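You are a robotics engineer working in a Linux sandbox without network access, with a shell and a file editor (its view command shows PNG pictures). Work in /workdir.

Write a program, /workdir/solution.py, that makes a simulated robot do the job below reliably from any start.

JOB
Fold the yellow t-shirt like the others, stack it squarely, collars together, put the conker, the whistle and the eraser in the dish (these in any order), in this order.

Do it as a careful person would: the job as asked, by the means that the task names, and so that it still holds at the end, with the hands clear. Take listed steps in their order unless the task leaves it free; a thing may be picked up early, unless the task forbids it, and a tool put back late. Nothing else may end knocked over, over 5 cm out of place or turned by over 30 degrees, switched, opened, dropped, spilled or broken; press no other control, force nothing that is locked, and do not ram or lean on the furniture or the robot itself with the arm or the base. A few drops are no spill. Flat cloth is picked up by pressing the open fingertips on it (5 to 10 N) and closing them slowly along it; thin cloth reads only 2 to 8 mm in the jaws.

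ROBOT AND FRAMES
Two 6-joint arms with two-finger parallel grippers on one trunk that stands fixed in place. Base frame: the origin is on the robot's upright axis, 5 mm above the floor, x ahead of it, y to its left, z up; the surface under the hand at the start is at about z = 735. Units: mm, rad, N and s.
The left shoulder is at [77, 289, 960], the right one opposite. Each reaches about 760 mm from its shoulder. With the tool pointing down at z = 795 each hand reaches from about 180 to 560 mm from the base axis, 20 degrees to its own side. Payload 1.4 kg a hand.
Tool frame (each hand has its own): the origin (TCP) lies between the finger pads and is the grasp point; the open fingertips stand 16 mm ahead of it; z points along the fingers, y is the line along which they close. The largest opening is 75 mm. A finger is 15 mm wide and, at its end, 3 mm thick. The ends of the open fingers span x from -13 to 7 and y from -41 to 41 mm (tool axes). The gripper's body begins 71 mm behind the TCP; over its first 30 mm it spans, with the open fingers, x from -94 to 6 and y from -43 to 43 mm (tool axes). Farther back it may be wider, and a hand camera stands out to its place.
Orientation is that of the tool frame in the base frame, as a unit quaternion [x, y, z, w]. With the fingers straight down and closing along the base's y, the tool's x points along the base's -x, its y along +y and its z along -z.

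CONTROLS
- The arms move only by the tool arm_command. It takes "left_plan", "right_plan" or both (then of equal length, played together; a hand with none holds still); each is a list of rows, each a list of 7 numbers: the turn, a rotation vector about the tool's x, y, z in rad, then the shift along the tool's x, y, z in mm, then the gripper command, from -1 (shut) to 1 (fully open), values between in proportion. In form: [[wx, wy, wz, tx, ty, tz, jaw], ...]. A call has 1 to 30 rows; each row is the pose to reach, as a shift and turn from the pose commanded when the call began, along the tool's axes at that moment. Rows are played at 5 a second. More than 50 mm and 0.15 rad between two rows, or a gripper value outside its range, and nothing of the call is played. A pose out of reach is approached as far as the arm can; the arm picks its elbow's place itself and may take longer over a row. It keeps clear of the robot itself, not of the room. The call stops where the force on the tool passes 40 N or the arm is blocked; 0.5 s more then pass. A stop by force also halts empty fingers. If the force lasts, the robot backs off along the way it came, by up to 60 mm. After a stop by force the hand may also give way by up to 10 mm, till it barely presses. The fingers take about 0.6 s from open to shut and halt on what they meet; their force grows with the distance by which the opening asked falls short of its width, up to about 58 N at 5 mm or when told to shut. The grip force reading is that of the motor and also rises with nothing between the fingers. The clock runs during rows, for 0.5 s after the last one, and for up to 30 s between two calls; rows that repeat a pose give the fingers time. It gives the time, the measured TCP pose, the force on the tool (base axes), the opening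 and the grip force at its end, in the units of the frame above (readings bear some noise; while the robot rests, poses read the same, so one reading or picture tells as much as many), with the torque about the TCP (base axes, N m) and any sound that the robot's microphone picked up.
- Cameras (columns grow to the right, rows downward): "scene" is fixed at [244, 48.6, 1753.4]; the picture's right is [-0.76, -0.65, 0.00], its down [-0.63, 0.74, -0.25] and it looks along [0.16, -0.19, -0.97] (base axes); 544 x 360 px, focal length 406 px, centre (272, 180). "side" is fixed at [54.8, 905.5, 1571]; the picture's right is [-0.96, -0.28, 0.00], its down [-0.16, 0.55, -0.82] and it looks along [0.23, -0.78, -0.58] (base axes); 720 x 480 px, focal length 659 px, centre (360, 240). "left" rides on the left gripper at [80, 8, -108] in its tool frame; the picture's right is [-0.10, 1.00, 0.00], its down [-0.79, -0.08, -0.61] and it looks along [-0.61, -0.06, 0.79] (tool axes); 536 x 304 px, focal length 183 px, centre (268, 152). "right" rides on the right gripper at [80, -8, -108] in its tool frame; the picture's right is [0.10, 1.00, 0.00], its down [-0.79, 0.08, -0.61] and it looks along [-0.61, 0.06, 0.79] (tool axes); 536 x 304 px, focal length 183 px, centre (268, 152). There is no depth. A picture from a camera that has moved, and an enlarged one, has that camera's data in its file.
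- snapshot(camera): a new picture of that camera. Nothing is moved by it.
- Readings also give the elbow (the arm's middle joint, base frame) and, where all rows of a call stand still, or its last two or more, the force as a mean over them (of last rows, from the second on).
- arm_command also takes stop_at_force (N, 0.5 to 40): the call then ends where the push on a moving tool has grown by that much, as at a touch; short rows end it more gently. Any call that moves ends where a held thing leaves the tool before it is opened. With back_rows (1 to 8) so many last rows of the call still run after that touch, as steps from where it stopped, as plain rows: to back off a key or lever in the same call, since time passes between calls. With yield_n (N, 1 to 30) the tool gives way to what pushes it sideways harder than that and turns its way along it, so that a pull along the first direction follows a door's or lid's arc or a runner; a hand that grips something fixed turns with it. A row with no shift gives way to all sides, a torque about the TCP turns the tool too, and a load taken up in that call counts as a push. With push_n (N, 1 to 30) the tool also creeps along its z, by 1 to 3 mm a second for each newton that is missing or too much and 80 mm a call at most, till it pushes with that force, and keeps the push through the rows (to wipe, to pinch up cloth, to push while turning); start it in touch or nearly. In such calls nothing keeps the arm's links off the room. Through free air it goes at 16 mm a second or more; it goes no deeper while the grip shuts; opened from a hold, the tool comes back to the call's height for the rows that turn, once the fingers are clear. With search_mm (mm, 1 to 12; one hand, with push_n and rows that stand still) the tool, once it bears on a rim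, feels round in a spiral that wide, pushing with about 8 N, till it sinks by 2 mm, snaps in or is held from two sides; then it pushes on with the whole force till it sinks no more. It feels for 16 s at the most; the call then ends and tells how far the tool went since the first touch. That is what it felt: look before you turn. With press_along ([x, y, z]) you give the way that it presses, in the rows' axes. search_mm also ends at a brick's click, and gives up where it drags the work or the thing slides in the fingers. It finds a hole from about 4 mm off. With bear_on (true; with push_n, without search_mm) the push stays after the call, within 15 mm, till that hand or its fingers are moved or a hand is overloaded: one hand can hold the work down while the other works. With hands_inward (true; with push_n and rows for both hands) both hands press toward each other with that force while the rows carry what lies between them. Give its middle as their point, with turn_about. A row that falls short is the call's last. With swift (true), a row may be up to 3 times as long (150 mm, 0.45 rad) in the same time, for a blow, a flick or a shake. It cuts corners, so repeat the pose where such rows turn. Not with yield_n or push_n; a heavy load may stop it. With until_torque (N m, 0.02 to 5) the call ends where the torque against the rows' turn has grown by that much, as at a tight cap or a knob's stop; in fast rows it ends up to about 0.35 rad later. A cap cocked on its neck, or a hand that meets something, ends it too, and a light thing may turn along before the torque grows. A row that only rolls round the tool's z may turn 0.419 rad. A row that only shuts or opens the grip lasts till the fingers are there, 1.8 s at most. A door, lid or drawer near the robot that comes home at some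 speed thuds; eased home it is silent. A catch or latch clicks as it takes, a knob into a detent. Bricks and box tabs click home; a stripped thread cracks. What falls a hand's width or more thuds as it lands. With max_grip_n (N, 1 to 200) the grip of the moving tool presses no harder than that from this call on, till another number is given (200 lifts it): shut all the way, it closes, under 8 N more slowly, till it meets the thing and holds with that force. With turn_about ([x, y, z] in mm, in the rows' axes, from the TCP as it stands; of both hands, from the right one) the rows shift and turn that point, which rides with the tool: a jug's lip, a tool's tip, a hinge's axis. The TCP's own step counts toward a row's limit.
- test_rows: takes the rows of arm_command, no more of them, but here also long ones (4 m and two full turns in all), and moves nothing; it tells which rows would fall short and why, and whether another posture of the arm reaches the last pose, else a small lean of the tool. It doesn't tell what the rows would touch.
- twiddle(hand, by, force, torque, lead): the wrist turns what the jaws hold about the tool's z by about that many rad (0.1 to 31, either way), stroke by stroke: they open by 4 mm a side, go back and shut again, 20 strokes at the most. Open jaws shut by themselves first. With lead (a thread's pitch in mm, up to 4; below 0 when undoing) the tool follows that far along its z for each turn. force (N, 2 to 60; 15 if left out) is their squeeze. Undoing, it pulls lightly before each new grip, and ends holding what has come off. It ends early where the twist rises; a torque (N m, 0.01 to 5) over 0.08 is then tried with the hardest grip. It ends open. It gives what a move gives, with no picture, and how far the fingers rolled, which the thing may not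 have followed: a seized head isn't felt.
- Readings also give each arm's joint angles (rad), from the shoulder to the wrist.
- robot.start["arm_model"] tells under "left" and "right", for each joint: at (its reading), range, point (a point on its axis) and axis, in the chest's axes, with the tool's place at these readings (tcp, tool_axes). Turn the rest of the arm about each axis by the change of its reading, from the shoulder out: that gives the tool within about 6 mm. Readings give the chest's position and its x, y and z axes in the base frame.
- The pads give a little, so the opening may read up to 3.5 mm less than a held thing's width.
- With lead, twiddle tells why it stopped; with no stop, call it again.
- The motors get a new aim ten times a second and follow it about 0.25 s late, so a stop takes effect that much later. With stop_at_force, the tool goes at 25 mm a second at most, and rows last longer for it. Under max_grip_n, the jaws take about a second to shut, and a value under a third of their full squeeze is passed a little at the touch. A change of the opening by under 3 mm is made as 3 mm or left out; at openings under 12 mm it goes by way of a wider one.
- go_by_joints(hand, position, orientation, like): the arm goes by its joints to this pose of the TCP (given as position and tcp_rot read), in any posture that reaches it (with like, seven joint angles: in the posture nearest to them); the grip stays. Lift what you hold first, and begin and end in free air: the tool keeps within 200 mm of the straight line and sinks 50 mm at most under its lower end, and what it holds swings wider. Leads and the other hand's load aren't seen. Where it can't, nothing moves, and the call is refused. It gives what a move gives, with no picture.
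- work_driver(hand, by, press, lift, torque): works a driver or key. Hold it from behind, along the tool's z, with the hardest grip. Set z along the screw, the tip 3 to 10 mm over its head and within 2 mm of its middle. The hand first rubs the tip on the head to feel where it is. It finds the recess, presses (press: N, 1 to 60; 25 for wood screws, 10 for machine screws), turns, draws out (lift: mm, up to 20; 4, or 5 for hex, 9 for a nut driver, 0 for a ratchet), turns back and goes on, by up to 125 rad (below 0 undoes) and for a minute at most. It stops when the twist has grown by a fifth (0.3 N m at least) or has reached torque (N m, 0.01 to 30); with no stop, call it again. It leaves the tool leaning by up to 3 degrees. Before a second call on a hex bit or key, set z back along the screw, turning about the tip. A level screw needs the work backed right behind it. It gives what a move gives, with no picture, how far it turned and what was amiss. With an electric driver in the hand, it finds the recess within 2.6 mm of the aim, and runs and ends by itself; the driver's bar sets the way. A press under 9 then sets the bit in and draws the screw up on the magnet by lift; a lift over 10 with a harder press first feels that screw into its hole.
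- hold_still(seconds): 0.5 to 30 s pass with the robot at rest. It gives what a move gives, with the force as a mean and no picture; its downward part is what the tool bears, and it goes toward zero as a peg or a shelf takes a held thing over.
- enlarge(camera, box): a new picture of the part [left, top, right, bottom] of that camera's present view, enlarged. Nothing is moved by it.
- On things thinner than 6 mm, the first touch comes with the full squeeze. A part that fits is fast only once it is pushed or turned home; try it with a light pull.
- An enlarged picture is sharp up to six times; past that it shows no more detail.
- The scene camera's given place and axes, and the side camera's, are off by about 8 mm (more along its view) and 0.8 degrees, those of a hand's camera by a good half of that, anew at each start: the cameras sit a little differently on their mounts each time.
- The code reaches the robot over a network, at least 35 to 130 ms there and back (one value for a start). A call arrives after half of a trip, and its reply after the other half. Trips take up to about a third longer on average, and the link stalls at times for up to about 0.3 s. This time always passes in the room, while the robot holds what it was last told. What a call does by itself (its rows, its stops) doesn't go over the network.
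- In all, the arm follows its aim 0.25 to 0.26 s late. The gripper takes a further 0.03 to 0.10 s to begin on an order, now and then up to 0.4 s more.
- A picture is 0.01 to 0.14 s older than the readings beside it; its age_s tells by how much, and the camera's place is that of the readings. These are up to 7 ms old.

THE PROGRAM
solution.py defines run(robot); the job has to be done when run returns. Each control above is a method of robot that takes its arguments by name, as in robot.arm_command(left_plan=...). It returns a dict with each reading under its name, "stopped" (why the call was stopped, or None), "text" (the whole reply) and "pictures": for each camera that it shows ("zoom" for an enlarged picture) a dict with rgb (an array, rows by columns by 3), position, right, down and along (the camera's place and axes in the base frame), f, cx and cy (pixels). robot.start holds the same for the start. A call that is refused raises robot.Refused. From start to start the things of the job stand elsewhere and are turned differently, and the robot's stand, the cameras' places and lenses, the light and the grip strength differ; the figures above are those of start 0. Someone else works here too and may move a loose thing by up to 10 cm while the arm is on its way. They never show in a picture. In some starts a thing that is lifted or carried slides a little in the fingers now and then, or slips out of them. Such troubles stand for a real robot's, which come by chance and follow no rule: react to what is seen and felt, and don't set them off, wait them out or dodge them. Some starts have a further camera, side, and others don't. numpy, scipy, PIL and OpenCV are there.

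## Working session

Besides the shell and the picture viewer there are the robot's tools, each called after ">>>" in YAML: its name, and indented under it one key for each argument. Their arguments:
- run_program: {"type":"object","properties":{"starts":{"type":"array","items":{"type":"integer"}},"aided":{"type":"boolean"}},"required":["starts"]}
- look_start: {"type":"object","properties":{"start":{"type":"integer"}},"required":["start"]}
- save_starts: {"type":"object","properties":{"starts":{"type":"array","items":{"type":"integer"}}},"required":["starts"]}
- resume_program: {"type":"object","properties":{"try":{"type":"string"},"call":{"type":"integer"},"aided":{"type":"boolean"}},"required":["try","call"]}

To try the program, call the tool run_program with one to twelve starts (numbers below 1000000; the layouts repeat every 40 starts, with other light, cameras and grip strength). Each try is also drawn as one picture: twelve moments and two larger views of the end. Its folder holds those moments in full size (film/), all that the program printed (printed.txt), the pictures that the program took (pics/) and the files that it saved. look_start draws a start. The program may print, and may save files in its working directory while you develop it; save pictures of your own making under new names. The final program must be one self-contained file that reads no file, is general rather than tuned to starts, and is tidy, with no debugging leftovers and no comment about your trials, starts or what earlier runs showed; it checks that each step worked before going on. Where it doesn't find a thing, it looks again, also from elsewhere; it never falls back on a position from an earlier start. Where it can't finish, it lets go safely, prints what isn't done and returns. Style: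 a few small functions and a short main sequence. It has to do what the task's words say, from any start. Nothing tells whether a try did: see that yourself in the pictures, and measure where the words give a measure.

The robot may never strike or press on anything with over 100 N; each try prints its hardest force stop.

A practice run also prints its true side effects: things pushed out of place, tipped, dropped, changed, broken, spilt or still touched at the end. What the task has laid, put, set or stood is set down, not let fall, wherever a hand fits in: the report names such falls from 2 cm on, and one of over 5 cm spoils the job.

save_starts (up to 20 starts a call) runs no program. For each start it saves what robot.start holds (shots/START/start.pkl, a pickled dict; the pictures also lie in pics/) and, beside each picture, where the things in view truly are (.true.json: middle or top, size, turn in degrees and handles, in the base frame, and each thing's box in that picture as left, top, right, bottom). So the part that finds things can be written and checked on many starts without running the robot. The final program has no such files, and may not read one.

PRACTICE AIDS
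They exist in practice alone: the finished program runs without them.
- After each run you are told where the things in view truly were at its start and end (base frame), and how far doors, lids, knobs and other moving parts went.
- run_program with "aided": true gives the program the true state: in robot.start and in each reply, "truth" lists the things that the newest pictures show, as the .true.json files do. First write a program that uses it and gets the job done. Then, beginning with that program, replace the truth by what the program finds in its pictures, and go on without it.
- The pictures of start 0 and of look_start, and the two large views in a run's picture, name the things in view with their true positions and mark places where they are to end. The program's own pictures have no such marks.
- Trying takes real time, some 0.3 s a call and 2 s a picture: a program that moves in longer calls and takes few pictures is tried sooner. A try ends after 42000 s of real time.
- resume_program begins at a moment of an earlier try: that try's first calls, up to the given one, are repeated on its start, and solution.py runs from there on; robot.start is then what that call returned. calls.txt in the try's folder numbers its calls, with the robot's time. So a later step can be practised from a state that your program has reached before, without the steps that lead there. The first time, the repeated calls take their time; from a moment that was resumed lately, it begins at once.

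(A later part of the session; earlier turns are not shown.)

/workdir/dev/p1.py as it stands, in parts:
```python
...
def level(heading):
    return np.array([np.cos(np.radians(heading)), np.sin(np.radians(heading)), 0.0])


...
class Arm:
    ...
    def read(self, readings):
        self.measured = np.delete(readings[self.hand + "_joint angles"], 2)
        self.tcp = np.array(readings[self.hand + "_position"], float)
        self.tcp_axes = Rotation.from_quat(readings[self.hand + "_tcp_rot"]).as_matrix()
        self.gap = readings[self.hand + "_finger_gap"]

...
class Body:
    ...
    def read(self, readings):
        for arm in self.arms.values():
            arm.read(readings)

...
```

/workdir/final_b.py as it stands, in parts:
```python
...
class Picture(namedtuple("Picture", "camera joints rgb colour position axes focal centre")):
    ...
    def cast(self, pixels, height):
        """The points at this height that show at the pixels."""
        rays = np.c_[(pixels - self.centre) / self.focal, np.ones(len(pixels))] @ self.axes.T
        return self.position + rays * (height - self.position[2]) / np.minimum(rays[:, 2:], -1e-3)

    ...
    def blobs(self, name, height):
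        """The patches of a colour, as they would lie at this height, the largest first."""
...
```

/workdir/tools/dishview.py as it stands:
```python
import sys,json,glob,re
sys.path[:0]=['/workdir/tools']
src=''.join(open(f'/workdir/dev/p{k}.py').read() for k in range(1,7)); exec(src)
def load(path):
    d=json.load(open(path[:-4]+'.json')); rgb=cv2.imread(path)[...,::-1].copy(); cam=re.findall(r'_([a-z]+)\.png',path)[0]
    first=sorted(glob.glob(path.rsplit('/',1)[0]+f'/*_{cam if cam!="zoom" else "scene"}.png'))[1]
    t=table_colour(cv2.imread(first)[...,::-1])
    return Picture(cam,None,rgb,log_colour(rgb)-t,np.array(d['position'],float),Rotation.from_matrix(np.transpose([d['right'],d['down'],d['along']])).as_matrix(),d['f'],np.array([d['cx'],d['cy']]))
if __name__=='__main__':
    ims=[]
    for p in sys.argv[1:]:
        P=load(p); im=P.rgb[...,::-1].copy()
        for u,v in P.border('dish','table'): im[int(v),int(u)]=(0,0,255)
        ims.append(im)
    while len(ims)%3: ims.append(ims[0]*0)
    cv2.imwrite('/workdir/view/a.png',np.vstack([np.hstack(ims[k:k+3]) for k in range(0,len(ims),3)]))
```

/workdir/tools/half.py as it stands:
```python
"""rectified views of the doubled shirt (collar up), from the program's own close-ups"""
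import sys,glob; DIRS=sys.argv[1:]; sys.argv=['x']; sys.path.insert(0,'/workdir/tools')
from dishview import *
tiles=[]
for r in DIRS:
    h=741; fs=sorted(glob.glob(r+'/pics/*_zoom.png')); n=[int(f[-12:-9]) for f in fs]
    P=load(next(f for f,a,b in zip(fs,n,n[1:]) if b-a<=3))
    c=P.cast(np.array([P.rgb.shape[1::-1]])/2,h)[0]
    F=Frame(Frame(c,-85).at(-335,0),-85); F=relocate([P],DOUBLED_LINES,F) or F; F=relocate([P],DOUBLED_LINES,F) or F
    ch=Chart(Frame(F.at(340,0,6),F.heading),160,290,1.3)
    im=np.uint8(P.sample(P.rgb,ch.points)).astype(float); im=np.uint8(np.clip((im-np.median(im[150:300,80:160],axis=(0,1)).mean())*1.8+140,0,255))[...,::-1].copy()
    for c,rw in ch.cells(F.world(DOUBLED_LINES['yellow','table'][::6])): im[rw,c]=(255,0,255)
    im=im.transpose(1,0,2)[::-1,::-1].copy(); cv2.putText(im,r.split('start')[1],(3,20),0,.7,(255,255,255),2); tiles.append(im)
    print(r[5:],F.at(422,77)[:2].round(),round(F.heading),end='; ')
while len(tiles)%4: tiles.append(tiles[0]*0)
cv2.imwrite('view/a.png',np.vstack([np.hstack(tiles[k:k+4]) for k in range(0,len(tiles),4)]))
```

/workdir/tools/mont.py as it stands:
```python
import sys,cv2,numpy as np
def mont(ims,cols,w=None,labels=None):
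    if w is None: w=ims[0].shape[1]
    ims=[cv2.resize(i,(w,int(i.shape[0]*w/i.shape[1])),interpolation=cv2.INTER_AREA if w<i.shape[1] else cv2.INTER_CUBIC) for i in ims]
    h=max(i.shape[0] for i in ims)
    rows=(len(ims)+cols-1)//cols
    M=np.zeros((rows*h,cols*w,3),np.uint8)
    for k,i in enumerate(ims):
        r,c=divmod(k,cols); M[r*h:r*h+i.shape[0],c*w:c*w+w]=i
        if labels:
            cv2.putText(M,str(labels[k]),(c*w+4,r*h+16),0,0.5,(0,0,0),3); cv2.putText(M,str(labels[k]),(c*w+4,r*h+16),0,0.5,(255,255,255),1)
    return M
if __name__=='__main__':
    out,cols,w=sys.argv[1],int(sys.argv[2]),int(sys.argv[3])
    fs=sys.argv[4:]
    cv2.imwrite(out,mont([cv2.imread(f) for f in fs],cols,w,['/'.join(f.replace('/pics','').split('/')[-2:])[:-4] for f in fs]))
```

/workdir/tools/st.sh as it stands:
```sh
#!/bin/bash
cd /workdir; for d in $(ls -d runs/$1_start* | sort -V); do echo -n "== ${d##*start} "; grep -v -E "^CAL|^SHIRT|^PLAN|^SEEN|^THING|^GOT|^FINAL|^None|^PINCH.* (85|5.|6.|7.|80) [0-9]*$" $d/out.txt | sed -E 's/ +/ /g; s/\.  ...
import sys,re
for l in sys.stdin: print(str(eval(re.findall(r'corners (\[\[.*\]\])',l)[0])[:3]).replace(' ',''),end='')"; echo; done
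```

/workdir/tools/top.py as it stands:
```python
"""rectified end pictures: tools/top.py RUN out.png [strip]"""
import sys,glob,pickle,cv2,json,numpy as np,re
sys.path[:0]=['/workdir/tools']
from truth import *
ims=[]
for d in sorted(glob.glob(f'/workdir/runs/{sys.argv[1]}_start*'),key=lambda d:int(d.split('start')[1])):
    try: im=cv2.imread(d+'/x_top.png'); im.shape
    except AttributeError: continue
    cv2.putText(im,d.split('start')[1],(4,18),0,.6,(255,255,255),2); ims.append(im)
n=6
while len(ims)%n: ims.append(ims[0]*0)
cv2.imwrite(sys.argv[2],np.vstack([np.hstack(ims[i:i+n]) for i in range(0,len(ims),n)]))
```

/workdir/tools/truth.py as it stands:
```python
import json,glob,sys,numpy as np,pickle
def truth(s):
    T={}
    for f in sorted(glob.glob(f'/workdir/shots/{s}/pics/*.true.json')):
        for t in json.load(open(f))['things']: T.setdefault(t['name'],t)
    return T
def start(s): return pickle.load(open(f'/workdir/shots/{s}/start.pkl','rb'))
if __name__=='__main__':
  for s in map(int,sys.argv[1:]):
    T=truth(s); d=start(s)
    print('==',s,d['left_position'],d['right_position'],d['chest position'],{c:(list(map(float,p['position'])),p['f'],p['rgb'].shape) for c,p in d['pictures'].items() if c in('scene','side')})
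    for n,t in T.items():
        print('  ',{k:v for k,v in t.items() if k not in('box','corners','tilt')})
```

>>> run_program:
  starts: [20,21,25,27,28,60,61,65,67,68,107,108]
  aided: true

```text
start 20: the program ran to its end; ended at 170 s after 100 calls; force stops 0; side effects: none; picture: runs/031_start20/film.png
truly, at the start (base frame, mm): yellow t-shirt middle [460.0, 311.0, 747.0], its own corners (two of the hem, then the upper outer ends) [[215.0, 458.0, 746.0], [242.0, 126.0, 747.0], [593.0, 68.0, 748.0], [554.0, 571.0, 748.0]], the middle of its top edge [662.0, 327.0, 746.0], 100% lying open; conker middle [413.0, -15.0, 757.0], turned -90.0 degrees; finds dish top [403.0, -217.0, 749.0], turned -81.0 degrees; whistle middle [358.0, -89.0, 754.0], turned 63.0 degrees; eraser middle [297.0, 24.0, 753.0], turned 105.0 degrees; dish middle [403.0, -217.0, 759.0], turned -81.0 degrees; folded green t-shirt middle [597.0, -129.0, 797.0], turned -76.0 degrees; folded white t-shirt middle [603.0, -130.0, 775.0], turned -75.0 degrees; folded blue t-shirt middle [608.0, -124.0, 755.0], turned -78.0 degrees
truly, at the end (base frame, mm): yellow t-shirt middle [588.0, -133.0, 819.0], its own corners (two of the hem, then the upper outer ends) [[674.0, -55.0, 809.0], [696.0, -113.0, 808.0], [590.0, -70.0, 808.0], [619.0, -168.0, 818.0]], the middle of its top edge [691.0, -113.0, 819.0], 26% lying open; conker middle [413.0, -15.0, 757.0], turned -90.0 degrees; finds dish top [403.0, -217.0, 749.0], turned -81.0 degrees; whistle middle [358.0, -89.0, 754.0], turned 63.0 degrees; eraser middle [297.0, 24.0, 753.0], turned 105.0 degrees

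start 21: the program ran to its end; ended at 225 s after 120 calls; force stops 0; side effects: none; picture: runs/031_start21/film.png
truly, at the start (base frame, mm): yellow t-shirt middle [564.0, 347.0, 735.0], its own corners (two of the hem, then the upper outer ends) [[345.0, 530.0, 735.0], [320.0, 198.0, 735.0], [659.0, 86.0, 736.0], [697.0, 590.0, 736.0]], the middle of its top edge [766.0, 331.0, 734.0], 100% lying open; conker middle [408.0, 12.0, 745.0], turned -27.0 degrees; finds dish top [367.0, -172.0, 737.0], turned -91.0 degrees; whistle middle [327.0, -19.0, 742.0], turned 118.0 degrees; eraser middle [384.0, 152.0, 741.0], turned 8.0 degrees; dish middle [367.0, -172.0, 747.0], turned -91.0 degrees; folded green t-shirt middle [588.0, -97.0, 785.0], turned -95.0 degrees; folded white t-shirt middle [591.0, -107.0, 764.0], turned -94.0 degrees
truly, at the end (base frame, mm): yellow t-shirt middle [592.0, -104.0, 806.0], its own corners (two of the hem, then the upper outer ends) [[703.0, -75.0, 797.0], [703.0, -157.0, 793.0], [627.0, -64.0, 796.0], [596.0, -151.0, 805.0]], the middle of its top edge [691.0, -107.0, 802.0], 27% lying open; conker middle [408.0, 12.0, 745.0], turned -27.0 degrees; finds dish top [367.0, -172.0, 737.0], turned -91.0 degrees; whistle middle [327.0, -19.0, 742.0], turned 118.0 degrees; eraser middle [366.0, -64.0, 741.0], turned -92.0 degrees

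start 25: the program ran to its end; ended at 162 s after 100 calls; force stops 0; side effects: none; picture: runs/031_start25/film.png
truly, at the start (base frame, mm): yellow t-shirt middle [497.0, 254.0, 736.0], its own corners (two of the hem, then the upper outer ends) [[273.0, 430.0, 735.0], [259.0, 97.0, 736.0], [602.0, -3.0, 736.0], [622.0, 501.0, 736.0]], the middle of its top edge [700.0, 245.0, 735.0], 100% lying open; conker middle [283.0, -32.0, 745.0], turned -23.0 degrees; finds dish top [312.0, -241.0, 737.0], turned -86.0 degrees; whistle middle [443.0, -7.0, 742.0], turned -127.0 degrees; eraser middle [343.0, -32.0, 741.0], turned 6.0 degrees; dish middle [312.0, -241.0, 747.0], turned -86.0 degrees; folded green t-shirt middle [532.0, -176.0, 785.0], turned -82.0 degrees; folded white t-shirt middle [538.0, -177.0, 764.0], turned -81.0 degrees; folded blue t-shirt middle [543.0, -172.0, 743.0], turned -84.0 degrees
truly, at the end (base frame, mm): yellow t-shirt middle [533.0, -175.0, 810.0], its own corners (two of the hem, then the upper outer ends) [[624.0, -138.0, 797.0], [631.0, -177.0, 797.0], [566.0, -108.0, 797.0], [560.0, -215.0, 809.0]], the middle of its top edge [635.0, -162.0, 802.0], 25% lying open; conker middle [283.0, -32.0, 745.0], turned -23.0 degrees; finds dish top [312.0, -241.0, 737.0], turned -86.0 degrees; whistle middle [443.0, -7.0, 742.0], turned -127.0 degrees; eraser middle [343.0, -32.0, 741.0], turned 6.0 degrees

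start 27: the program ran to its end; ended at 170 s after 100 calls; force stops 0; side effects: none; picture: runs/031_start27/film.png
truly, at the start (base frame, mm): yellow t-shirt middle [547.0, 187.0, 733.0], its own corners (two of the hem, then the upper outer ends) [[343.0, 387.0, 732.0], [293.0, 57.0, 733.0], [623.0, -79.0, 733.0], [698.0, 420.0, 733.0]], the middle of its top edge [748.0, 157.0, 732.0], 100% lying open; conker middle [326.0, -188.0, 742.0], turned -96.0 degrees; finds dish top [306.0, -293.0, 734.0], turned -94.0 degrees; whistle middle [393.0, -11.0, 739.0], turned -30.0 degrees; eraser middle [320.0, -40.0, 738.0], turned -31.0 degrees; dish middle [306.0, -293.0, 744.0], turned -94.0 degrees; folded green t-shirt middle [537.0, -216.0, 782.0], turned -75.0 degrees; folded white t-shirt middle [543.0, -223.0, 761.0], turned -74.0 degrees; folded blue t-shirt middle [547.0, -214.0, 740.0], turned -77.0 degrees
truly, at the end (base frame, mm): yellow t-shirt middle [537.0, -218.0, 806.0], its own corners (two of the hem, then the upper outer ends) [[607.0, -136.0, 794.0], [629.0, -219.0, 798.0], [609.0, -185.0, 794.0], [550.0, -246.0, 805.0]], the middle of its top edge [623.0, -165.0, 794.0], 28% lying open; conker middle [326.0, -188.0, 742.0], turned -96.0 degrees; finds dish top [306.0, -293.0, 734.0], turned -94.0 degrees; whistle middle [393.0, -11.0, 739.0], turned -30.0 degrees; eraser middle [320.0, -40.0, 738.0], turned -31.0 degrees; dish middle [306.0, -293.0, 744.0], turned -94.0 degrees

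start 28: the program ran to its end; ended at 187 s after 106 calls; force stops 0; side effects: none; picture: runs/031_start28/film.png
truly, at the start (base frame, mm): yellow t-shirt middle [590.0, 242.0, 735.0], its own corners (two of the hem, then the upper outer ends) [[378.0, 432.0, 735.0], [342.0, 101.0, 735.0], [677.0, -21.0, 736.0], [731.0, 481.0, 736.0]], the middle of its top edge [792.0, 220.0, 735.0], 100% lying open; conker middle [426.0, -132.0, 745.0], turned 84.0 degrees; finds dish top [367.0, -267.0, 737.0], turned -94.0 degrees; whistle middle [332.0, -100.0, 742.0], turned 115.0 degrees; eraser middle [408.0, -29.0, 741.0], turned 103.0 degrees; dish middle [367.0, -267.0, 747.0], turned -94.0 degrees; folded green t-shirt middle [589.0, -164.0, 785.0], turned -90.0 degrees; folded white t-shirt middle [595.0, -168.0, 764.0], turned -89.0 degrees; folded blue t-shirt middle [599.0, -164.0, 743.0], turned -92.0 degrees
truly, at the end (base frame, mm): yellow t-shirt middle [580.0, -166.0, 807.0], its own corners (two of the hem, then the upper outer ends) [[693.0, -99.0, 797.0], [695.0, -189.0, 797.0], [595.0, -108.0, 796.0], [597.0, -209.0, 805.0]], the middle of its top edge [677.0, -163.0, 803.0], 27% lying open; conker middle [426.0, -132.0, 745.0], turned 84.0 degrees; finds dish top [367.0, -267.0, 737.0], turned -94.0 degrees; whistle middle [332.0, -100.0, 742.0], turned 115.0 degrees; eraser middle [408.0, -29.0, 741.0], turned 103.0 degrees

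start 60: the program ran to its end; ended at 182 s after 100 calls; force stops 0; side effects: none; picture: runs/031_start60/film.png
truly, at the start (base frame, mm): yellow t-shirt middle [460.0, 310.0, 737.0], its own corners (two of the hem, then the upper outer ends) [[215.0, 458.0, 737.0], [242.0, 126.0, 737.0], [593.0, 68.0, 738.0], [554.0, 571.0, 738.0]], the middle of its top edge [662.0, 326.0, 736.0], 100% lying open; conker middle [413.0, -15.0, 747.0], turned -90.0 degrees; finds dish top [403.0, -217.0, 739.0], turned -81.0 degrees; whistle middle [358.0, -89.0, 744.0], turned 63.0 degrees; eraser middle [297.0, 24.0, 743.0], turned 105.0 degrees; dish middle [403.0, -217.0, 749.0], turned -81.0 degrees; folded green t-shirt middle [597.0, -129.0, 787.0], turned -76.0 degrees; folded white t-shirt middle [603.0, -130.0, 766.0], turned -75.0 degrees; folded blue t-shirt middle [608.0, -124.0, 745.0], turned -78.0 degrees
truly, at the end (base frame, mm): yellow t-shirt middle [593.0, -131.0, 810.0], its own corners (two of the hem, then the upper outer ends) [[670.0, -83.0, 799.0], [698.0, -121.0, 799.0], [620.0, -61.0, 798.0], [631.0, -168.0, 807.0]], the middle of its top edge [696.0, -106.0, 804.0], 26% lying open; conker middle [413.0, -15.0, 747.0], turned -90.0 degrees; finds dish top [403.0, -217.0, 739.0], turned -81.0 degrees; whistle middle [358.0, -89.0, 744.0], turned 63.0 degrees; eraser middle [297.0, 24.0, 743.0], turned 105.0 degrees

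start 61: the program ran to its end; ended at 225 s after 120 calls; force stops 0; side effects: none; picture: runs/031_start61/film.png
truly, at the start (base frame, mm): yellow t-shirt middle [564.0, 347.0, 751.0], its own corners (two of the hem, then the upper outer ends) [[345.0, 530.0, 751.0], [320.0, 198.0, 752.0], [659.0, 86.0, 752.0], [697.0, 590.0, 752.0]], the middle of its top edge [766.0, 331.0, 751.0], 100% lying open; conker middle [408.0, 12.0, 761.0], turned -27.0 degrees; finds dish top [367.0, -172.0, 753.0], turned -91.0 degrees; whistle middle [327.0, -19.0, 758.0], turned 118.0 degrees; eraser middle [384.0, 152.0, 757.0], turned 8.0 degrees; dish middle [367.0, -172.0, 763.0], turned -91.0 degrees; folded green t-shirt middle [588.0, -97.0, 801.0], turned -95.0 degrees; folded white t-shirt middle [591.0, -107.0, 780.0], turned -94.0 degrees; folded blue t-shirt middle [597.0, -103.0, 759.0], turned -97.0 degrees
truly, at the end (base frame, mm): yellow t-shirt middle [590.0, -103.0, 824.0], its own corners (two of the hem, then the upper outer ends) [[695.0, -76.0, 814.0], [695.0, -146.0, 813.0], [618.0, -60.0, 813.0], [614.0, -142.0, 827.0]], the middle of its top edge [686.0, -103.0, 823.0], 26% lying open; conker middle [408.0, 12.0, 761.0], turned -27.0 degrees; finds dish top [367.0, -172.0, 753.0], turned -91.0 degrees; whistle middle [327.0, -19.0, 758.0], turned 118.0 degrees; eraser middle [363.0, -65.0, 757.0], turned -91.0 degrees

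start 65: the program ran to its end; ended at 170 s after 100 calls; force stops 0; side effects: none; picture: runs/031_start65/film.png
truly, at the start (base frame, mm): yellow t-shirt middle [497.0, 254.0, 734.0], its own corners (two of the hem, then the upper outer ends) [[273.0, 430.0, 734.0], [259.0, 97.0, 734.0], [602.0, -3.0, 735.0], [622.0, 501.0, 735.0]], the middle of its top edge [700.0, 245.0, 734.0], 100% lying open; conker middle [283.0, -32.0, 744.0], turned -23.0 degrees; finds dish top [312.0, -241.0, 736.0], turned -86.0 degrees; whistle middle [443.0, -7.0, 741.0], turned -127.0 degrees; eraser middle [343.0, -32.0, 740.0], turned 6.0 degrees; dish middle [312.0, -241.0, 746.0], turned -86.0 degrees; folded green t-shirt middle [532.0, -176.0, 784.0], turned -82.0 degrees; folded white t-shirt middle [538.0, -177.0, 763.0], turned -81.0 degrees; folded blue t-shirt middle [543.0, -172.0, 742.0], turned -84.0 degrees
truly, at the end (base frame, mm): yellow t-shirt middle [532.0, -179.0, 806.0], its own corners (two of the hem, then the upper outer ends) [[630.0, -136.0, 796.0], [646.0, -199.0, 796.0], [567.0, -129.0, 795.0], [552.0, -218.0, 804.0]], the middle of its top edge [631.0, -167.0, 807.0], 27% lying open; conker middle [283.0, -32.0, 744.0], turned -23.0 degrees; finds dish top [312.0, -241.0, 736.0], turned -86.0 degrees; whistle middle [443.0, -7.0, 741.0], turned -127.0 degrees; eraser middle [343.0, -32.0, 740.0], turned 6.0 degrees

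start 67: the program ran to its end; ended at 162 s after 101 calls; force stops 0; side effects: none; picture: runs/031_start67/film.png
truly, at the start (base frame, mm): yellow t-shirt middle [547.0, 187.0, 742.0], its own corners (two of the hem, then the upper outer ends) [[343.0, 387.0, 741.0], [293.0, 57.0, 742.0], [623.0, -79.0, 742.0], [698.0, 420.0, 742.0]], the middle of its top edge [748.0, 157.0, 741.0], 100% lying open; conker middle [326.0, -188.0, 751.0], turned -96.0 degrees; finds dish top [306.0, -293.0, 743.0], turned -94.0 degrees; whistle middle [393.0, -11.0, 748.0], turned -30.0 degrees; eraser middle [320.0, -40.0, 747.0], turned -31.0 degrees; dish middle [306.0, -293.0, 753.0], turned -94.0 degrees; folded green t-shirt middle [537.0, -216.0, 791.0], turned -75.0 degrees; folded white t-shirt middle [543.0, -223.0, 770.0], turned -74.0 degrees; folded blue t-shirt middle [547.0, -214.0, 749.0], turned -77.0 degrees
truly, at the end (base frame, mm): yellow t-shirt middle [526.0, -206.0, 815.0], its own corners (two of the hem, then the upper outer ends) [[602.0, -112.0, 804.0], [592.0, -174.0, 807.0], [557.0, -138.0, 803.0], [562.0, -230.0, 812.0]], the middle of its top edge [617.0, -160.0, 803.0], 26% lying open; conker middle [326.0, -188.0, 751.0], turned -96.0 degrees; finds dish top [306.0, -293.0, 743.0], turned -94.0 degrees; whistle middle [393.0, -11.0, 748.0], turned -30.0 degrees; eraser middle [320.0, -40.0, 747.0], turned -31.0 degrees; dish middle [306.0, -293.0, 753.0], turned -94.0 degrees

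start 68: the program ran to its end; ended at 180 s after 106 calls; force stops 0; side effects: none; picture: runs/031_start68/film.png
truly, at the start (base frame, mm): yellow t-shirt middle [590.0, 242.0, 746.0], its own corners (two of the hem, then the upper outer ends) [[378.0, 432.0, 745.0], [342.0, 101.0, 746.0], [677.0, -21.0, 747.0], [731.0, 481.0, 747.0]], the middle of its top edge [792.0, 220.0, 745.0], 100% lying open; conker middle [426.0, -132.0, 756.0], turned 84.0 degrees; finds dish top [367.0, -267.0, 748.0], turned -94.0 degrees; whistle middle [332.0, -100.0, 753.0], turned 115.0 degrees; eraser middle [408.0, -29.0, 752.0], turned 103.0 degrees; dish middle [367.0, -267.0, 758.0], turned -94.0 degrees; folded green t-shirt middle [589.0, -164.0, 796.0], turned -90.0 degrees; folded white t-shirt middle [595.0, -168.0, 774.0], turned -89.0 degrees; folded blue t-shirt middle [599.0, -164.0, 754.0], turned -92.0 degrees
truly, at the end (base frame, mm): yellow t-shirt middle [587.0, -169.0, 818.0], its own corners (two of the hem, then the upper outer ends) [[695.0, -105.0, 809.0], [697.0, -201.0, 808.0], [604.0, -122.0, 807.0], [609.0, -207.0, 816.0]], the middle of its top edge [689.0, -170.0, 823.0], 27% lying open; conker middle [426.0, -132.0, 756.0], turned 84.0 degrees; finds dish top [367.0, -267.0, 748.0], turned -94.0 degrees; whistle middle [332.0, -100.0, 753.0], turned 115.0 degrees; eraser middle [408.0, -29.0, 752.0], turned 103.0 degrees

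start 107: the program ran to its end; ended at 170 s after 100 calls; force stops 0; side effects: none; picture: runs/031_start107/film.png
truly, at the start (base frame, mm): yellow t-shirt middle [547.0, 187.0, 736.0], its own corners (two of the hem, then the upper outer ends) [[343.0, 387.0, 735.0], [293.0, 57.0, 736.0], [623.0, -79.0, 736.0], [698.0, 420.0, 736.0]], the middle of its top edge [748.0, 157.0, 735.0], 100% lying open; conker middle [326.0, -188.0, 745.0], turned -96.0 degrees; finds dish top [306.0, -293.0, 737.0], turned -94.0 degrees; whistle middle [393.0, -11.0, 742.0], turned -30.0 degrees; eraser middle [320.0, -40.0, 741.0], turned -31.0 degrees; dish middle [306.0, -293.0, 747.0], turned -94.0 degrees; folded green t-shirt middle [537.0, -216.0, 785.0], turned -75.0 degrees; folded white t-shirt middle [543.0, -223.0, 764.0], turned -74.0 degrees; folded blue t-shirt middle [547.0, -214.0, 743.0], turned -77.0 degrees
truly, at the end (base frame, mm): yellow t-shirt middle [526.0, -216.0, 809.0], its own corners (two of the hem, then the upper outer ends) [[591.0, -132.0, 802.0], [605.0, -195.0, 798.0], [566.0, -159.0, 797.0], [565.0, -238.0, 806.0]], the middle of its top edge [617.0, -168.0, 797.0], 27% lying open; conker middle [326.0, -188.0, 745.0], turned -96.0 degrees; finds dish top [306.0, -293.0, 737.0], turned -94.0 degrees; whistle middle [393.0, -11.0, 742.0], turned -30.0 degrees; eraser middle [320.0, -40.0, 741.0], turned -31.0 degrees; dish middle [306.0, -293.0, 747.0], turned -94.0 degrees

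start 108: the program ran to its end; ended at 181 s after 106 calls; force stops 0; side effects: none; picture: runs/031_start108/film.png
truly, at the start (base frame, mm): yellow t-shirt middle [590.0, 242.0, 738.0], its own corners (two of the hem, then the upper outer ends) [[378.0, 432.0, 738.0], [342.0, 101.0, 738.0], [677.0, -21.0, 739.0], [731.0, 481.0, 739.0]], the middle of its top edge [792.0, 220.0, 738.0], 100% lying open; conker middle [426.0, -132.0, 748.0], turned 84.0 degrees; finds dish top [367.0, -267.0, 740.0], turned -94.0 degrees; whistle middle [332.0, -100.0, 745.0], turned 115.0 degrees; eraser middle [408.0, -29.0, 744.0], turned 103.0 degrees; dish middle [367.0, -267.0, 750.0], turned -94.0 degrees; folded green t-shirt middle [589.0, -164.0, 788.0], turned -90.0 degrees; folded white t-shirt middle [595.0, -168.0, 767.0], turned -89.0 degrees; folded blue t-shirt middle [599.0, -164.0, 746.0], turned -92.0 degrees
truly, at the end (base frame, mm): yellow t-shirt middle [588.0, -167.0, 810.0], its own corners (two of the hem, then the upper outer ends) [[672.0, -116.0, 808.0], [705.0, -197.0, 799.0], [609.0, -102.0, 799.0], [608.0, -209.0, 808.0]], the middle of its top edge [689.0, -177.0, 806.0], 26% lying open; conker middle [426.0, -132.0, 748.0], turned 84.0 degrees; finds dish top [367.0, -267.0, 740.0], turned -94.0 degrees; whistle middle [332.0, -100.0, 745.0], turned 115.0 degrees; eraser middle [408.0, -29.0, 744.0], turned 103.0 degrees
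```

```bash
cd /workdir; cp final_b.py solution.py; tools/st.sh 031; python3 tools/top.py 031 view/b.png; python3 tools/mont.py view/a.png 6 300 $(for s in 27 67 107 60; do echo runs/031_start$s/x_{3half_scene,La_scene,Lb_scene,Lc_scene,Ld_scene,9end_scene}.png; done)
```

```text
== 20 HOLD 3.2 3.1|Pl 6.5 0 32|Pr 3.7 87 31|HOLD 6 3.6|top 95 [[439,156,2],[434,-162,8],[394,-168,8]]
== 21 HOLD 3.4 3.1|Pl 4.8 0 32|HOLD 4.3 5|top 100 [[441,161,-3],[447,-156,-15],[384,-156,-6]]
== 25 HOLD 3.4 3.1|Pl 4.2 0 32|Pr 4.2 87 31|HOLD 3.9 3.9|top 97 [[436,159,-1],[411,-147,2],[405,-161,7]]
== 27 HOLD 3.4 3.1|Pl 4.2 0 32|Pr 4.5 87 31|HOLD 3.6 3.9|top 102 [[428,149,0],[370,-168,2],[348,-187,-49]]
== 28 HOLD 2.7 2.3|Pl 4.4 0 32|Pr 4.3 87 31|HOLD 4.2 4.2|top 97 [[437,162,1],[448,-135,-27],[372,-114,4]]
== 60 HOLD 3.7 3.1|Pl 5.8 0 32|Pr 3.7 87 31|HOLD 5.4 3.4|top 99 [[431,167,3],[427,-162,4],[403,-157,14]]
== 61 HOLD 3.4 2.8|Pl 6.5 0 32|HOLD 3.7 4.3|top 96 [[433,158,1],[421,-155,-8],[386,-163,-23]]
== 65 HOLD 3.4 3.4|Pl 5.9 0 32|Pr 4.5 87 31|HOLD 5 4.5|top 93 [[433,163,1],[437,-162,8],[415,-129,14]]
== 67 HOLD 3.7 3|Pl 6.3 0 32|Pr 4.4 87 31|HOLD 3.7 4.1|top 98 [[427,151,1],[393,-172,1],[403,-171,5]]
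== 68 HOLD 3.1 2.4|Pl 6.6 0 32|Pr 4.2 87 31|HOLD 3.8 3.8|top 97 [[436,160,1],[436,-162,11],[387,-115,20]]
== 107 HOLD 3.5 3.2|Pl 5 0 32|Pr 4.5 87 31|HOLD 4.2 4.5|top 95 [[426,150,-2],[394,-155,-2],[404,-134,12]]
== 108 HOLD 3.4 2.2|Pl 6.6 0 32|Pr 3.7 87 31|HOLD 6 3.7|top 95 [[434,168,1],[451,-135,-24],[386,-138,-1]]
```

View /workdir/view/b.png

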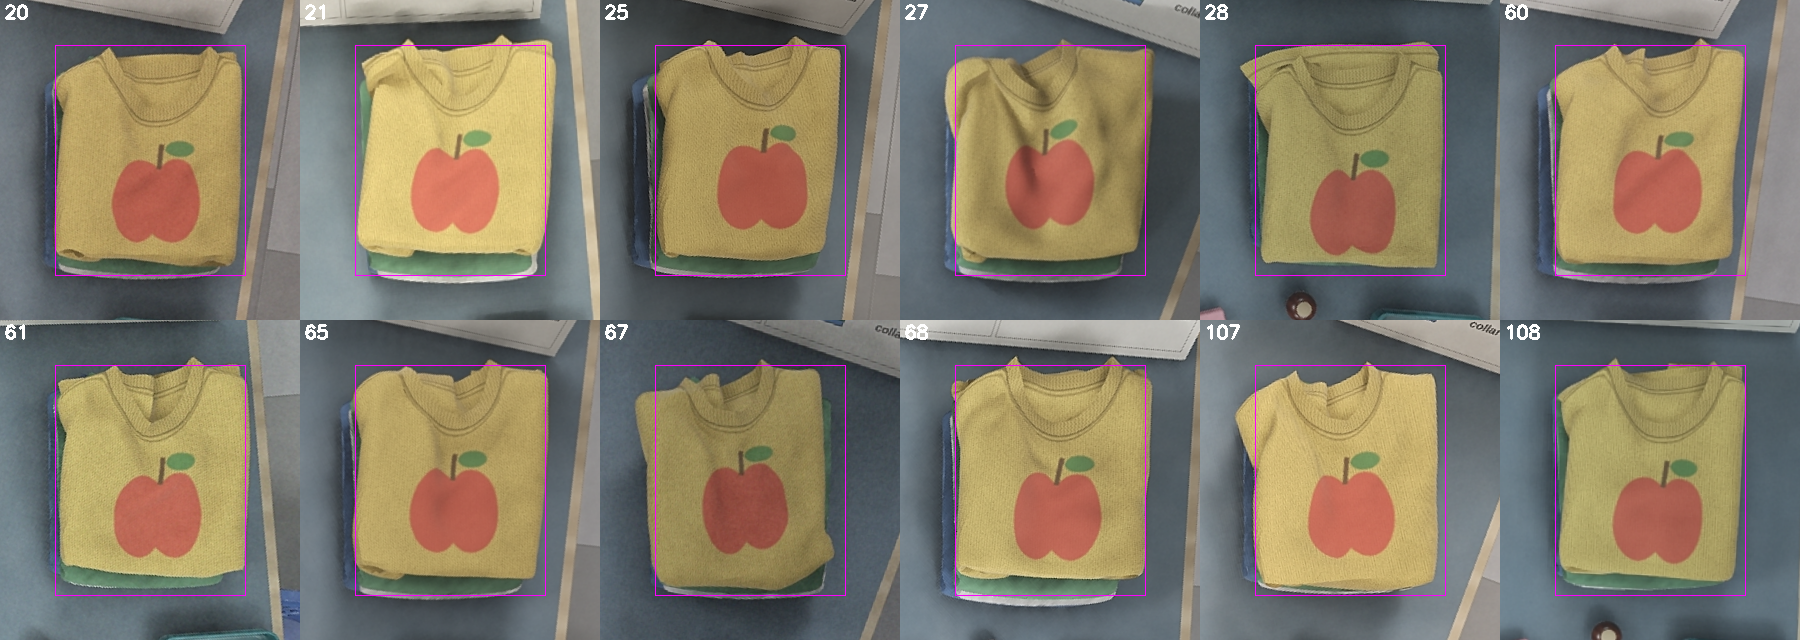

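View /workdir/view/a.png

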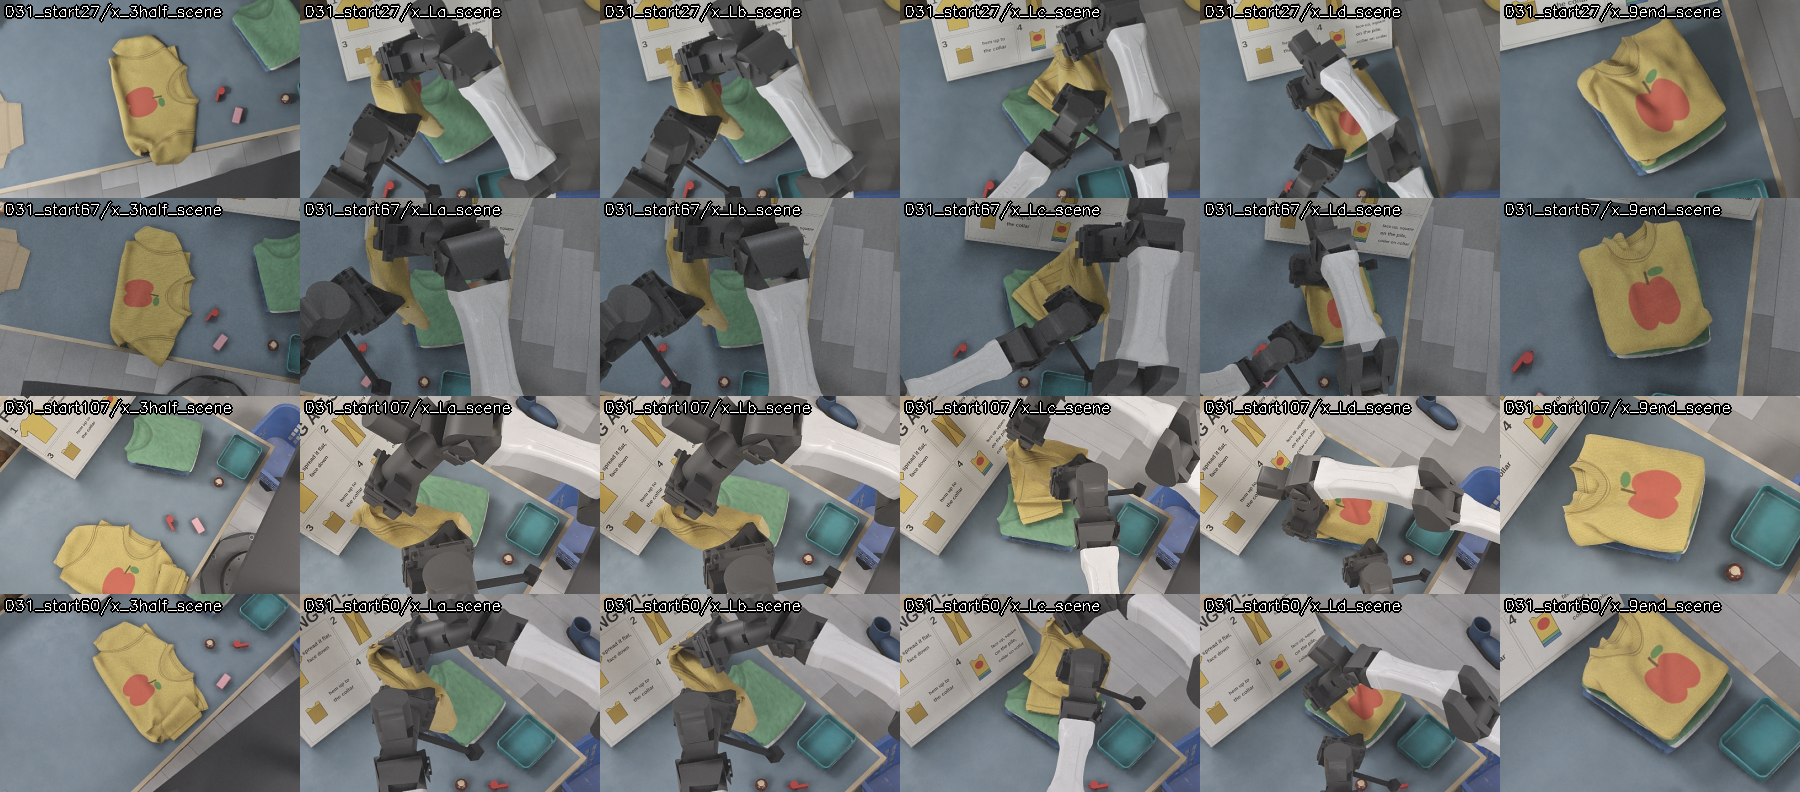

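```bash
cd /workdir; cat > tools/stage.py <<'EOF'
import sys,glob,re,numpy as np
for d in sorted(glob.glob(f'/workdir/runs/{sys.argv[1]}_start*'),key=lambda d:int(d.split('start')[1])%40):
    S={m[0]:(eval(m[1]),[round(float(x)) for x in m[2].split()]) for m in re.findall(r'SHIRT (\w+) corners (\[\[.*?\]\]) neck \[(.*?)\]',open(d+'/out.txt').read())}
    f=lambda v:','.join(map(str,v))
    print(d.split('start')[1],*(f"|{k} hem {f(S[k][0][1])} slv {f(S[k][0][2])} nk {f(S[k][1])}" for k in sys.argv[2:] if k in S))
EOF
python3 tools/stage.py 031 b c end; grep WAY runs/031*/out.txt; python3 - <<'EOF'
import glob,re,numpy as np,collections
A=[];L=collections.defaultdict(list)
for d in glob.glob('/workdir/runs/02[3457]_start*')+glob.glob('/workdir/runs/031_start*'):
    t=open(d+'/out.txt').read()
    S={m[0]:(np.array(eval(m[1])),np.array([float(x) for x in m[2].split()])) for m in re.findall(r'SHIRT (\w+) corners (\[\[.*?\]\]) neck \[(.*?)\]',t)}
    if 'half' in S and 'end' in S:
        r=[S['half'][0][0,0],S['half'][0][0,1],S['half'][0][1,0],S['half'][1][1],S['end'][1][1]]; A.append(r); L[int(d.split('start')[1])%40].append(r)
A=np.array(A); print(len(A),A.mean(0).round(),A.std(0).round(),np.corrcoef(A.T)[-1].round(2))
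print({k:[(int(r[2]),int(r[4])) for r in v] for k,v in sorted(L.items())})
EOF
```

```text
20 |b hem 92,118,160 slv -7,90,79 nk 72,76,329 |c hem 99,-17,65 slv 7,55,68 nk 75,-139,177 |end hem 98,-17,64 slv 8,54,64 nk 93,-15,75
60 |b hem 93,112,169 slv 25,99,86 nk 86,95,342 |c hem 100,-19,65 slv 39,56,67 nk 93,-128,186 |end hem 98,-22,65 slv 39,56,64 nk 100,-7,70
21 |b hem 107,110,174 slv 10,107,84 nk 79,93,338 |c hem 119,-55,61 slv 31,31,65 nk 78,-149,190 |end hem 116,-54,56 slv 32,32,59 nk 99,-5,65
61 |b hem 96,114,179 slv 5,96,89 nk 80,98,342 |c hem 103,-47,63 slv 20,33,64 nk 80,-149,190 |end hem 104,-46,63 slv 20,34,63 nk 91,-4,73
65 |b hem 112,98,188 slv 40,93,96 nk 85,97,357 |c hem 117,-40,62 slv 42,37,70 nk 91,-139,192 |end hem 110,-42,63 slv 42,39,62 nk 100,-8,74
25 |b hem 98,129,186 slv 45,91,94 nk 88,93,355 |c hem 99,-19,62 slv 46,60,64 nk 94,-133,182 |end hem 99,-19,61 slv 46,60,61 nk 105,-5,66
67 |b hem 74,145,148 slv 46,115,90 nk 105,122,347 |c hem 86,28,77 slv 55,75,68 nk 114,-108,193 |end hem 81,30,67 slv 56,74,63 nk 108,37,63
107 |b hem 90,123,163 slv 58,109,103 nk 96,111,365 |c hem 89,5,68 slv 58,49,64 nk 103,-121,202 |end hem 87,4,61 slv 58,49,60 nk 105,27,60
27 |b hem 96,113,172 slv 84,97,113 nk 98,119,377 |c hem 109,-15,67 slv 96,21,62 nk 110,-123,218 |end hem 107,-18,66 slv 97,20,62 nk 115,36,62
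108 |b hem 111,108,180 slv 10,109,85 nk 79,102,336 |c hem 120,-31,62 slv 24,67,64 nk 84,-127,179 |end hem 121,-27,62 slv 24,67,62 nk 105,-7,69
68 |b hem 96,110,156 slv -17,95,78 nk 62,88,327 |c hem 112,-33,64 slv 21,47,66 nk 88,-129,187 |end hem 113,-32,64 slv 21,48,63 nk 106,-1,79
28 |b hem 99,111,164 slv -11,115,87 nk 70,98,337 |c hem 109,-22,63 slv 10,60,66 nk 74,-129,183 |end hem 110,-20,63 slv 10,60,62 nk 92,6,69
51 [434. 160. 424.   5.  -2.] [ 7.  6. 16.  6. 12.] [-0.51 -0.23 -0.48  0.57  1.  ]
{0: [(446, -21)], 1: [(450, -15), (426, -10)], 2: [(415, -9)], 3: [(415, -12)], 4: [(432, 4), (430, 7), (450, 8)], 5: [(419, -7), (389, 3)], 6: [(431, -1), (425, -7), (413, -5), (437, -12)], 7: [(429, -7), (421, 15)], 8: [(410, -4)], 9: [(440, -6)], 10: [(432, 0)], 11: [(431, -4)], 12: [(423, -13), (433, -22), (417, -14)], 13: [(427, 8), (429, 15), (412, 3)], 14: [(427, -8), (411, -8), (434, -1)], 15: [(437, -2)], 16: [(413, -15), (416, 0)], 17: [(414, 0), (415, -5), (418, -1)], 18: [(420, 2), (429, 18)], 19: [(423, -20), (439, -12)], 20: [(434, -15), (427, -7)], 21: [(447, -5), (421, -4)], 25: [(437, -8), (411, -5)], 27: [(393, 37), (394, 27), (370, 36)], 28: [(451, -7), (436, -1), (448, 6)]}
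```

```bash
cd /workdir; python3 tools/stage.py 031 half | tr '\n' ';'; python3 tools/mont.py view/a.png 5 360 $(for s in 27 67 107 68; do echo runs/031_start$s/x_{2hang_s*,6b_s*,7over_s*,Ld_side,9end_side}.png; done)
```

```text
20 |half hem 434,-162,8 slv 394,-168,8 nk 438,-1,8;60 |half hem 427,-162,4 slv 403,-157,14 nk 443,2,8;21 |half hem 447,-156,-15 slv 384,-156,-6 nk 436,-6,2;61 |half hem 421,-155,-8 slv 386,-163,-23 nk 438,-3,6;65 |half hem 437,-162,8 slv 415,-129,14 nk 441,4,6;25 |half hem 411,-147,2 slv 405,-161,7 nk 441,3,2;67 |half hem 393,-172,1 slv 403,-171,5 nk 440,18,1;107 |half hem 394,-155,-2 slv 404,-134,12 nk 436,16,-2;27 |half hem 370,-168,2 slv 348,-187,-49 nk 433,17,0;108 |half hem 451,-135,-24 slv 386,-138,-1 nk 435,5,7;68 |half hem 436,-162,11 slv 387,-115,20 nk 430,3,6;28 |half hem 448,-135,-27 slv 372,-114,4 nk 426,9,5;
```

View /workdir/view/a.png

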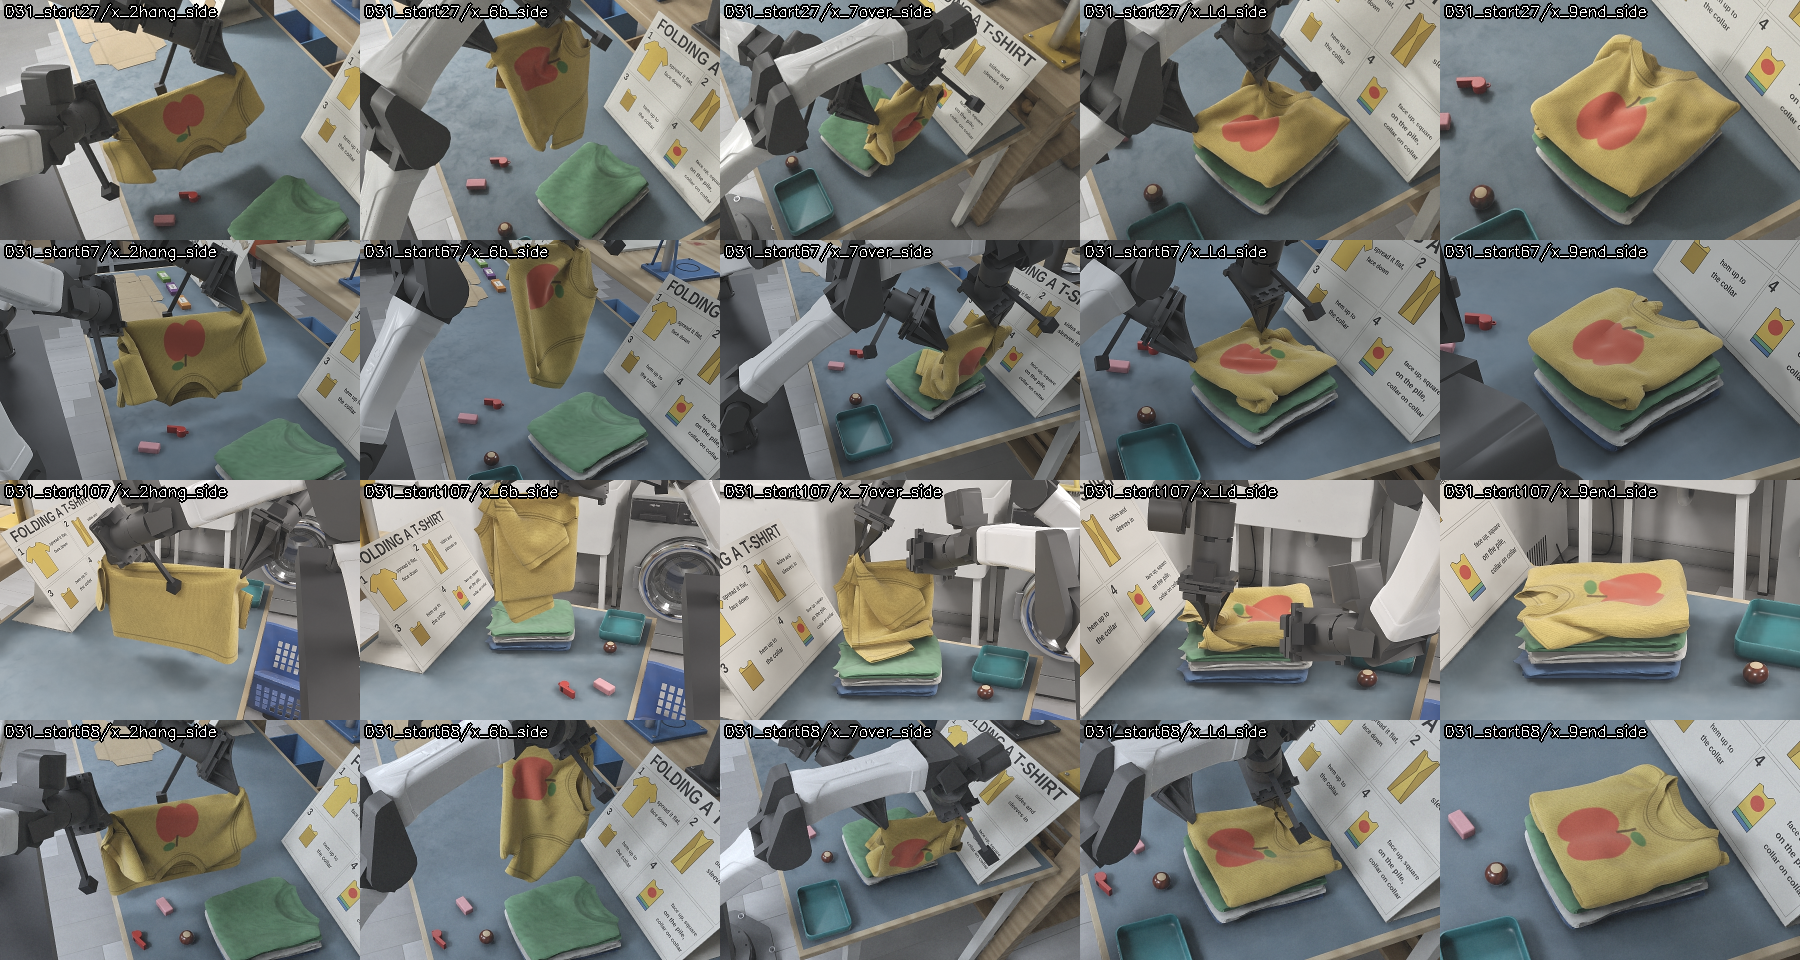

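```bash
cd /workdir; python3 - <<'EOF'
s=open('tools/half.py').read()
s=s.replace("    c=P.cast(","""    X3=cv2.imread(r+'/x_3half_scene.png') if glob.glob(r+'/x_3half*') else None
    if X3 is not None: P=load(next(f for f in fs if np.array_equal(cv2.imread(f),X3)))
    c=P.cast(""").replace("c=P.cast(np.array([P.rgb.shape[1::-1]])/2,h)[0]","c=next(P.blobs('print',h)).core+45*level(-85)")
open('tools/half.py','w').write(s)
EOF
python3 tools/half.py runs/031_start{27,67,107,25,28,108,21,60} | tail -1; for s in 27 67 107 25 28 108 21 60; do grep -E "^CAL|^SEEN half" runs/031_start$s/out.txt | cut -c1-32 | tr '\n' '|'; echo; done; grep -h PINCH runs/031_start{27,28,60}/out.txt | tr '\n' '|'
```

```text
031_start27 [511.  71.] -87; 031_start67 [516.  80.] -89; 031_start107 [535.  96.] -87; 031_start25 [494.  75.] -91; 031_start28 [487.  75.] -90; 031_start108 [503.  81.] -91; 031_start21 [480.  99.] -93; 031_start60 [524.  87.] -92; CAL [-5.8 -3.4  2. ] -1.3 [ 0.7 |SEEN half s 2.1 [331.  85.] 1|SEEN half l 2.5 [333.  86.] 0|
CAL [-7.3 -1.5  0.9] -0.9 [ 0.3 |SEEN half s 2.0 [333.  82.] 0|SEEN half l 2.3 [335.  86.] 1|
CAL [-8.4  0.5  4.4] -0.6 [-0.  |SEEN half s 1.5 [333.  84.] 2|SEEN half l 2.3 [328.  87.] 1|
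CAL [-3.3  3.9  2.6] 0.3 [-0.  -|SEEN half s 2.5 [331.  81.] -1|SEEN half l 2.9 [334.  86.] 1|
CAL [ 0.6 -0.2  1.1] -0.7 [-0.1 |SEEN half s 1.4 [340.  77.] -2|SEEN half l 1.8 [336.  89.] 2|
CAL [ 0.6 -0.5  0.5] -0.6 [-0.2 |SEEN half s 1.9 [334.  78.] -1|SEEN half l 2.1 [341.  84.] 0|
CAL [3.4 2.  3.8] 0.4 [ 0.5 -1.3|SEEN half s 2.1 [329.  79.] -3|SEEN half l 2.7 [340.  82.] 0|
CAL [-5.3  2.2 -1.5] 0.9 [-0.1  |SEEN half s 2.5 [326.  87.] -1|SEEN half l 2.3 [329.  79.] 2|
PINCH left 3.6 85 14|PINCH right 3.4 85 22|PINCH left 4.2 0 32|PINCH right 4.5 87 31|PINCH left 2.9 85 14|PINCH right 2.3 50 28|PINCH left 4.4 0 32|PINCH right 4.3 87 31|PINCH left 3.7 85 14|PINCH right 3.4 80 38|PINCH left 5.8 0 32|PINCH right 3.7 87 31|
```

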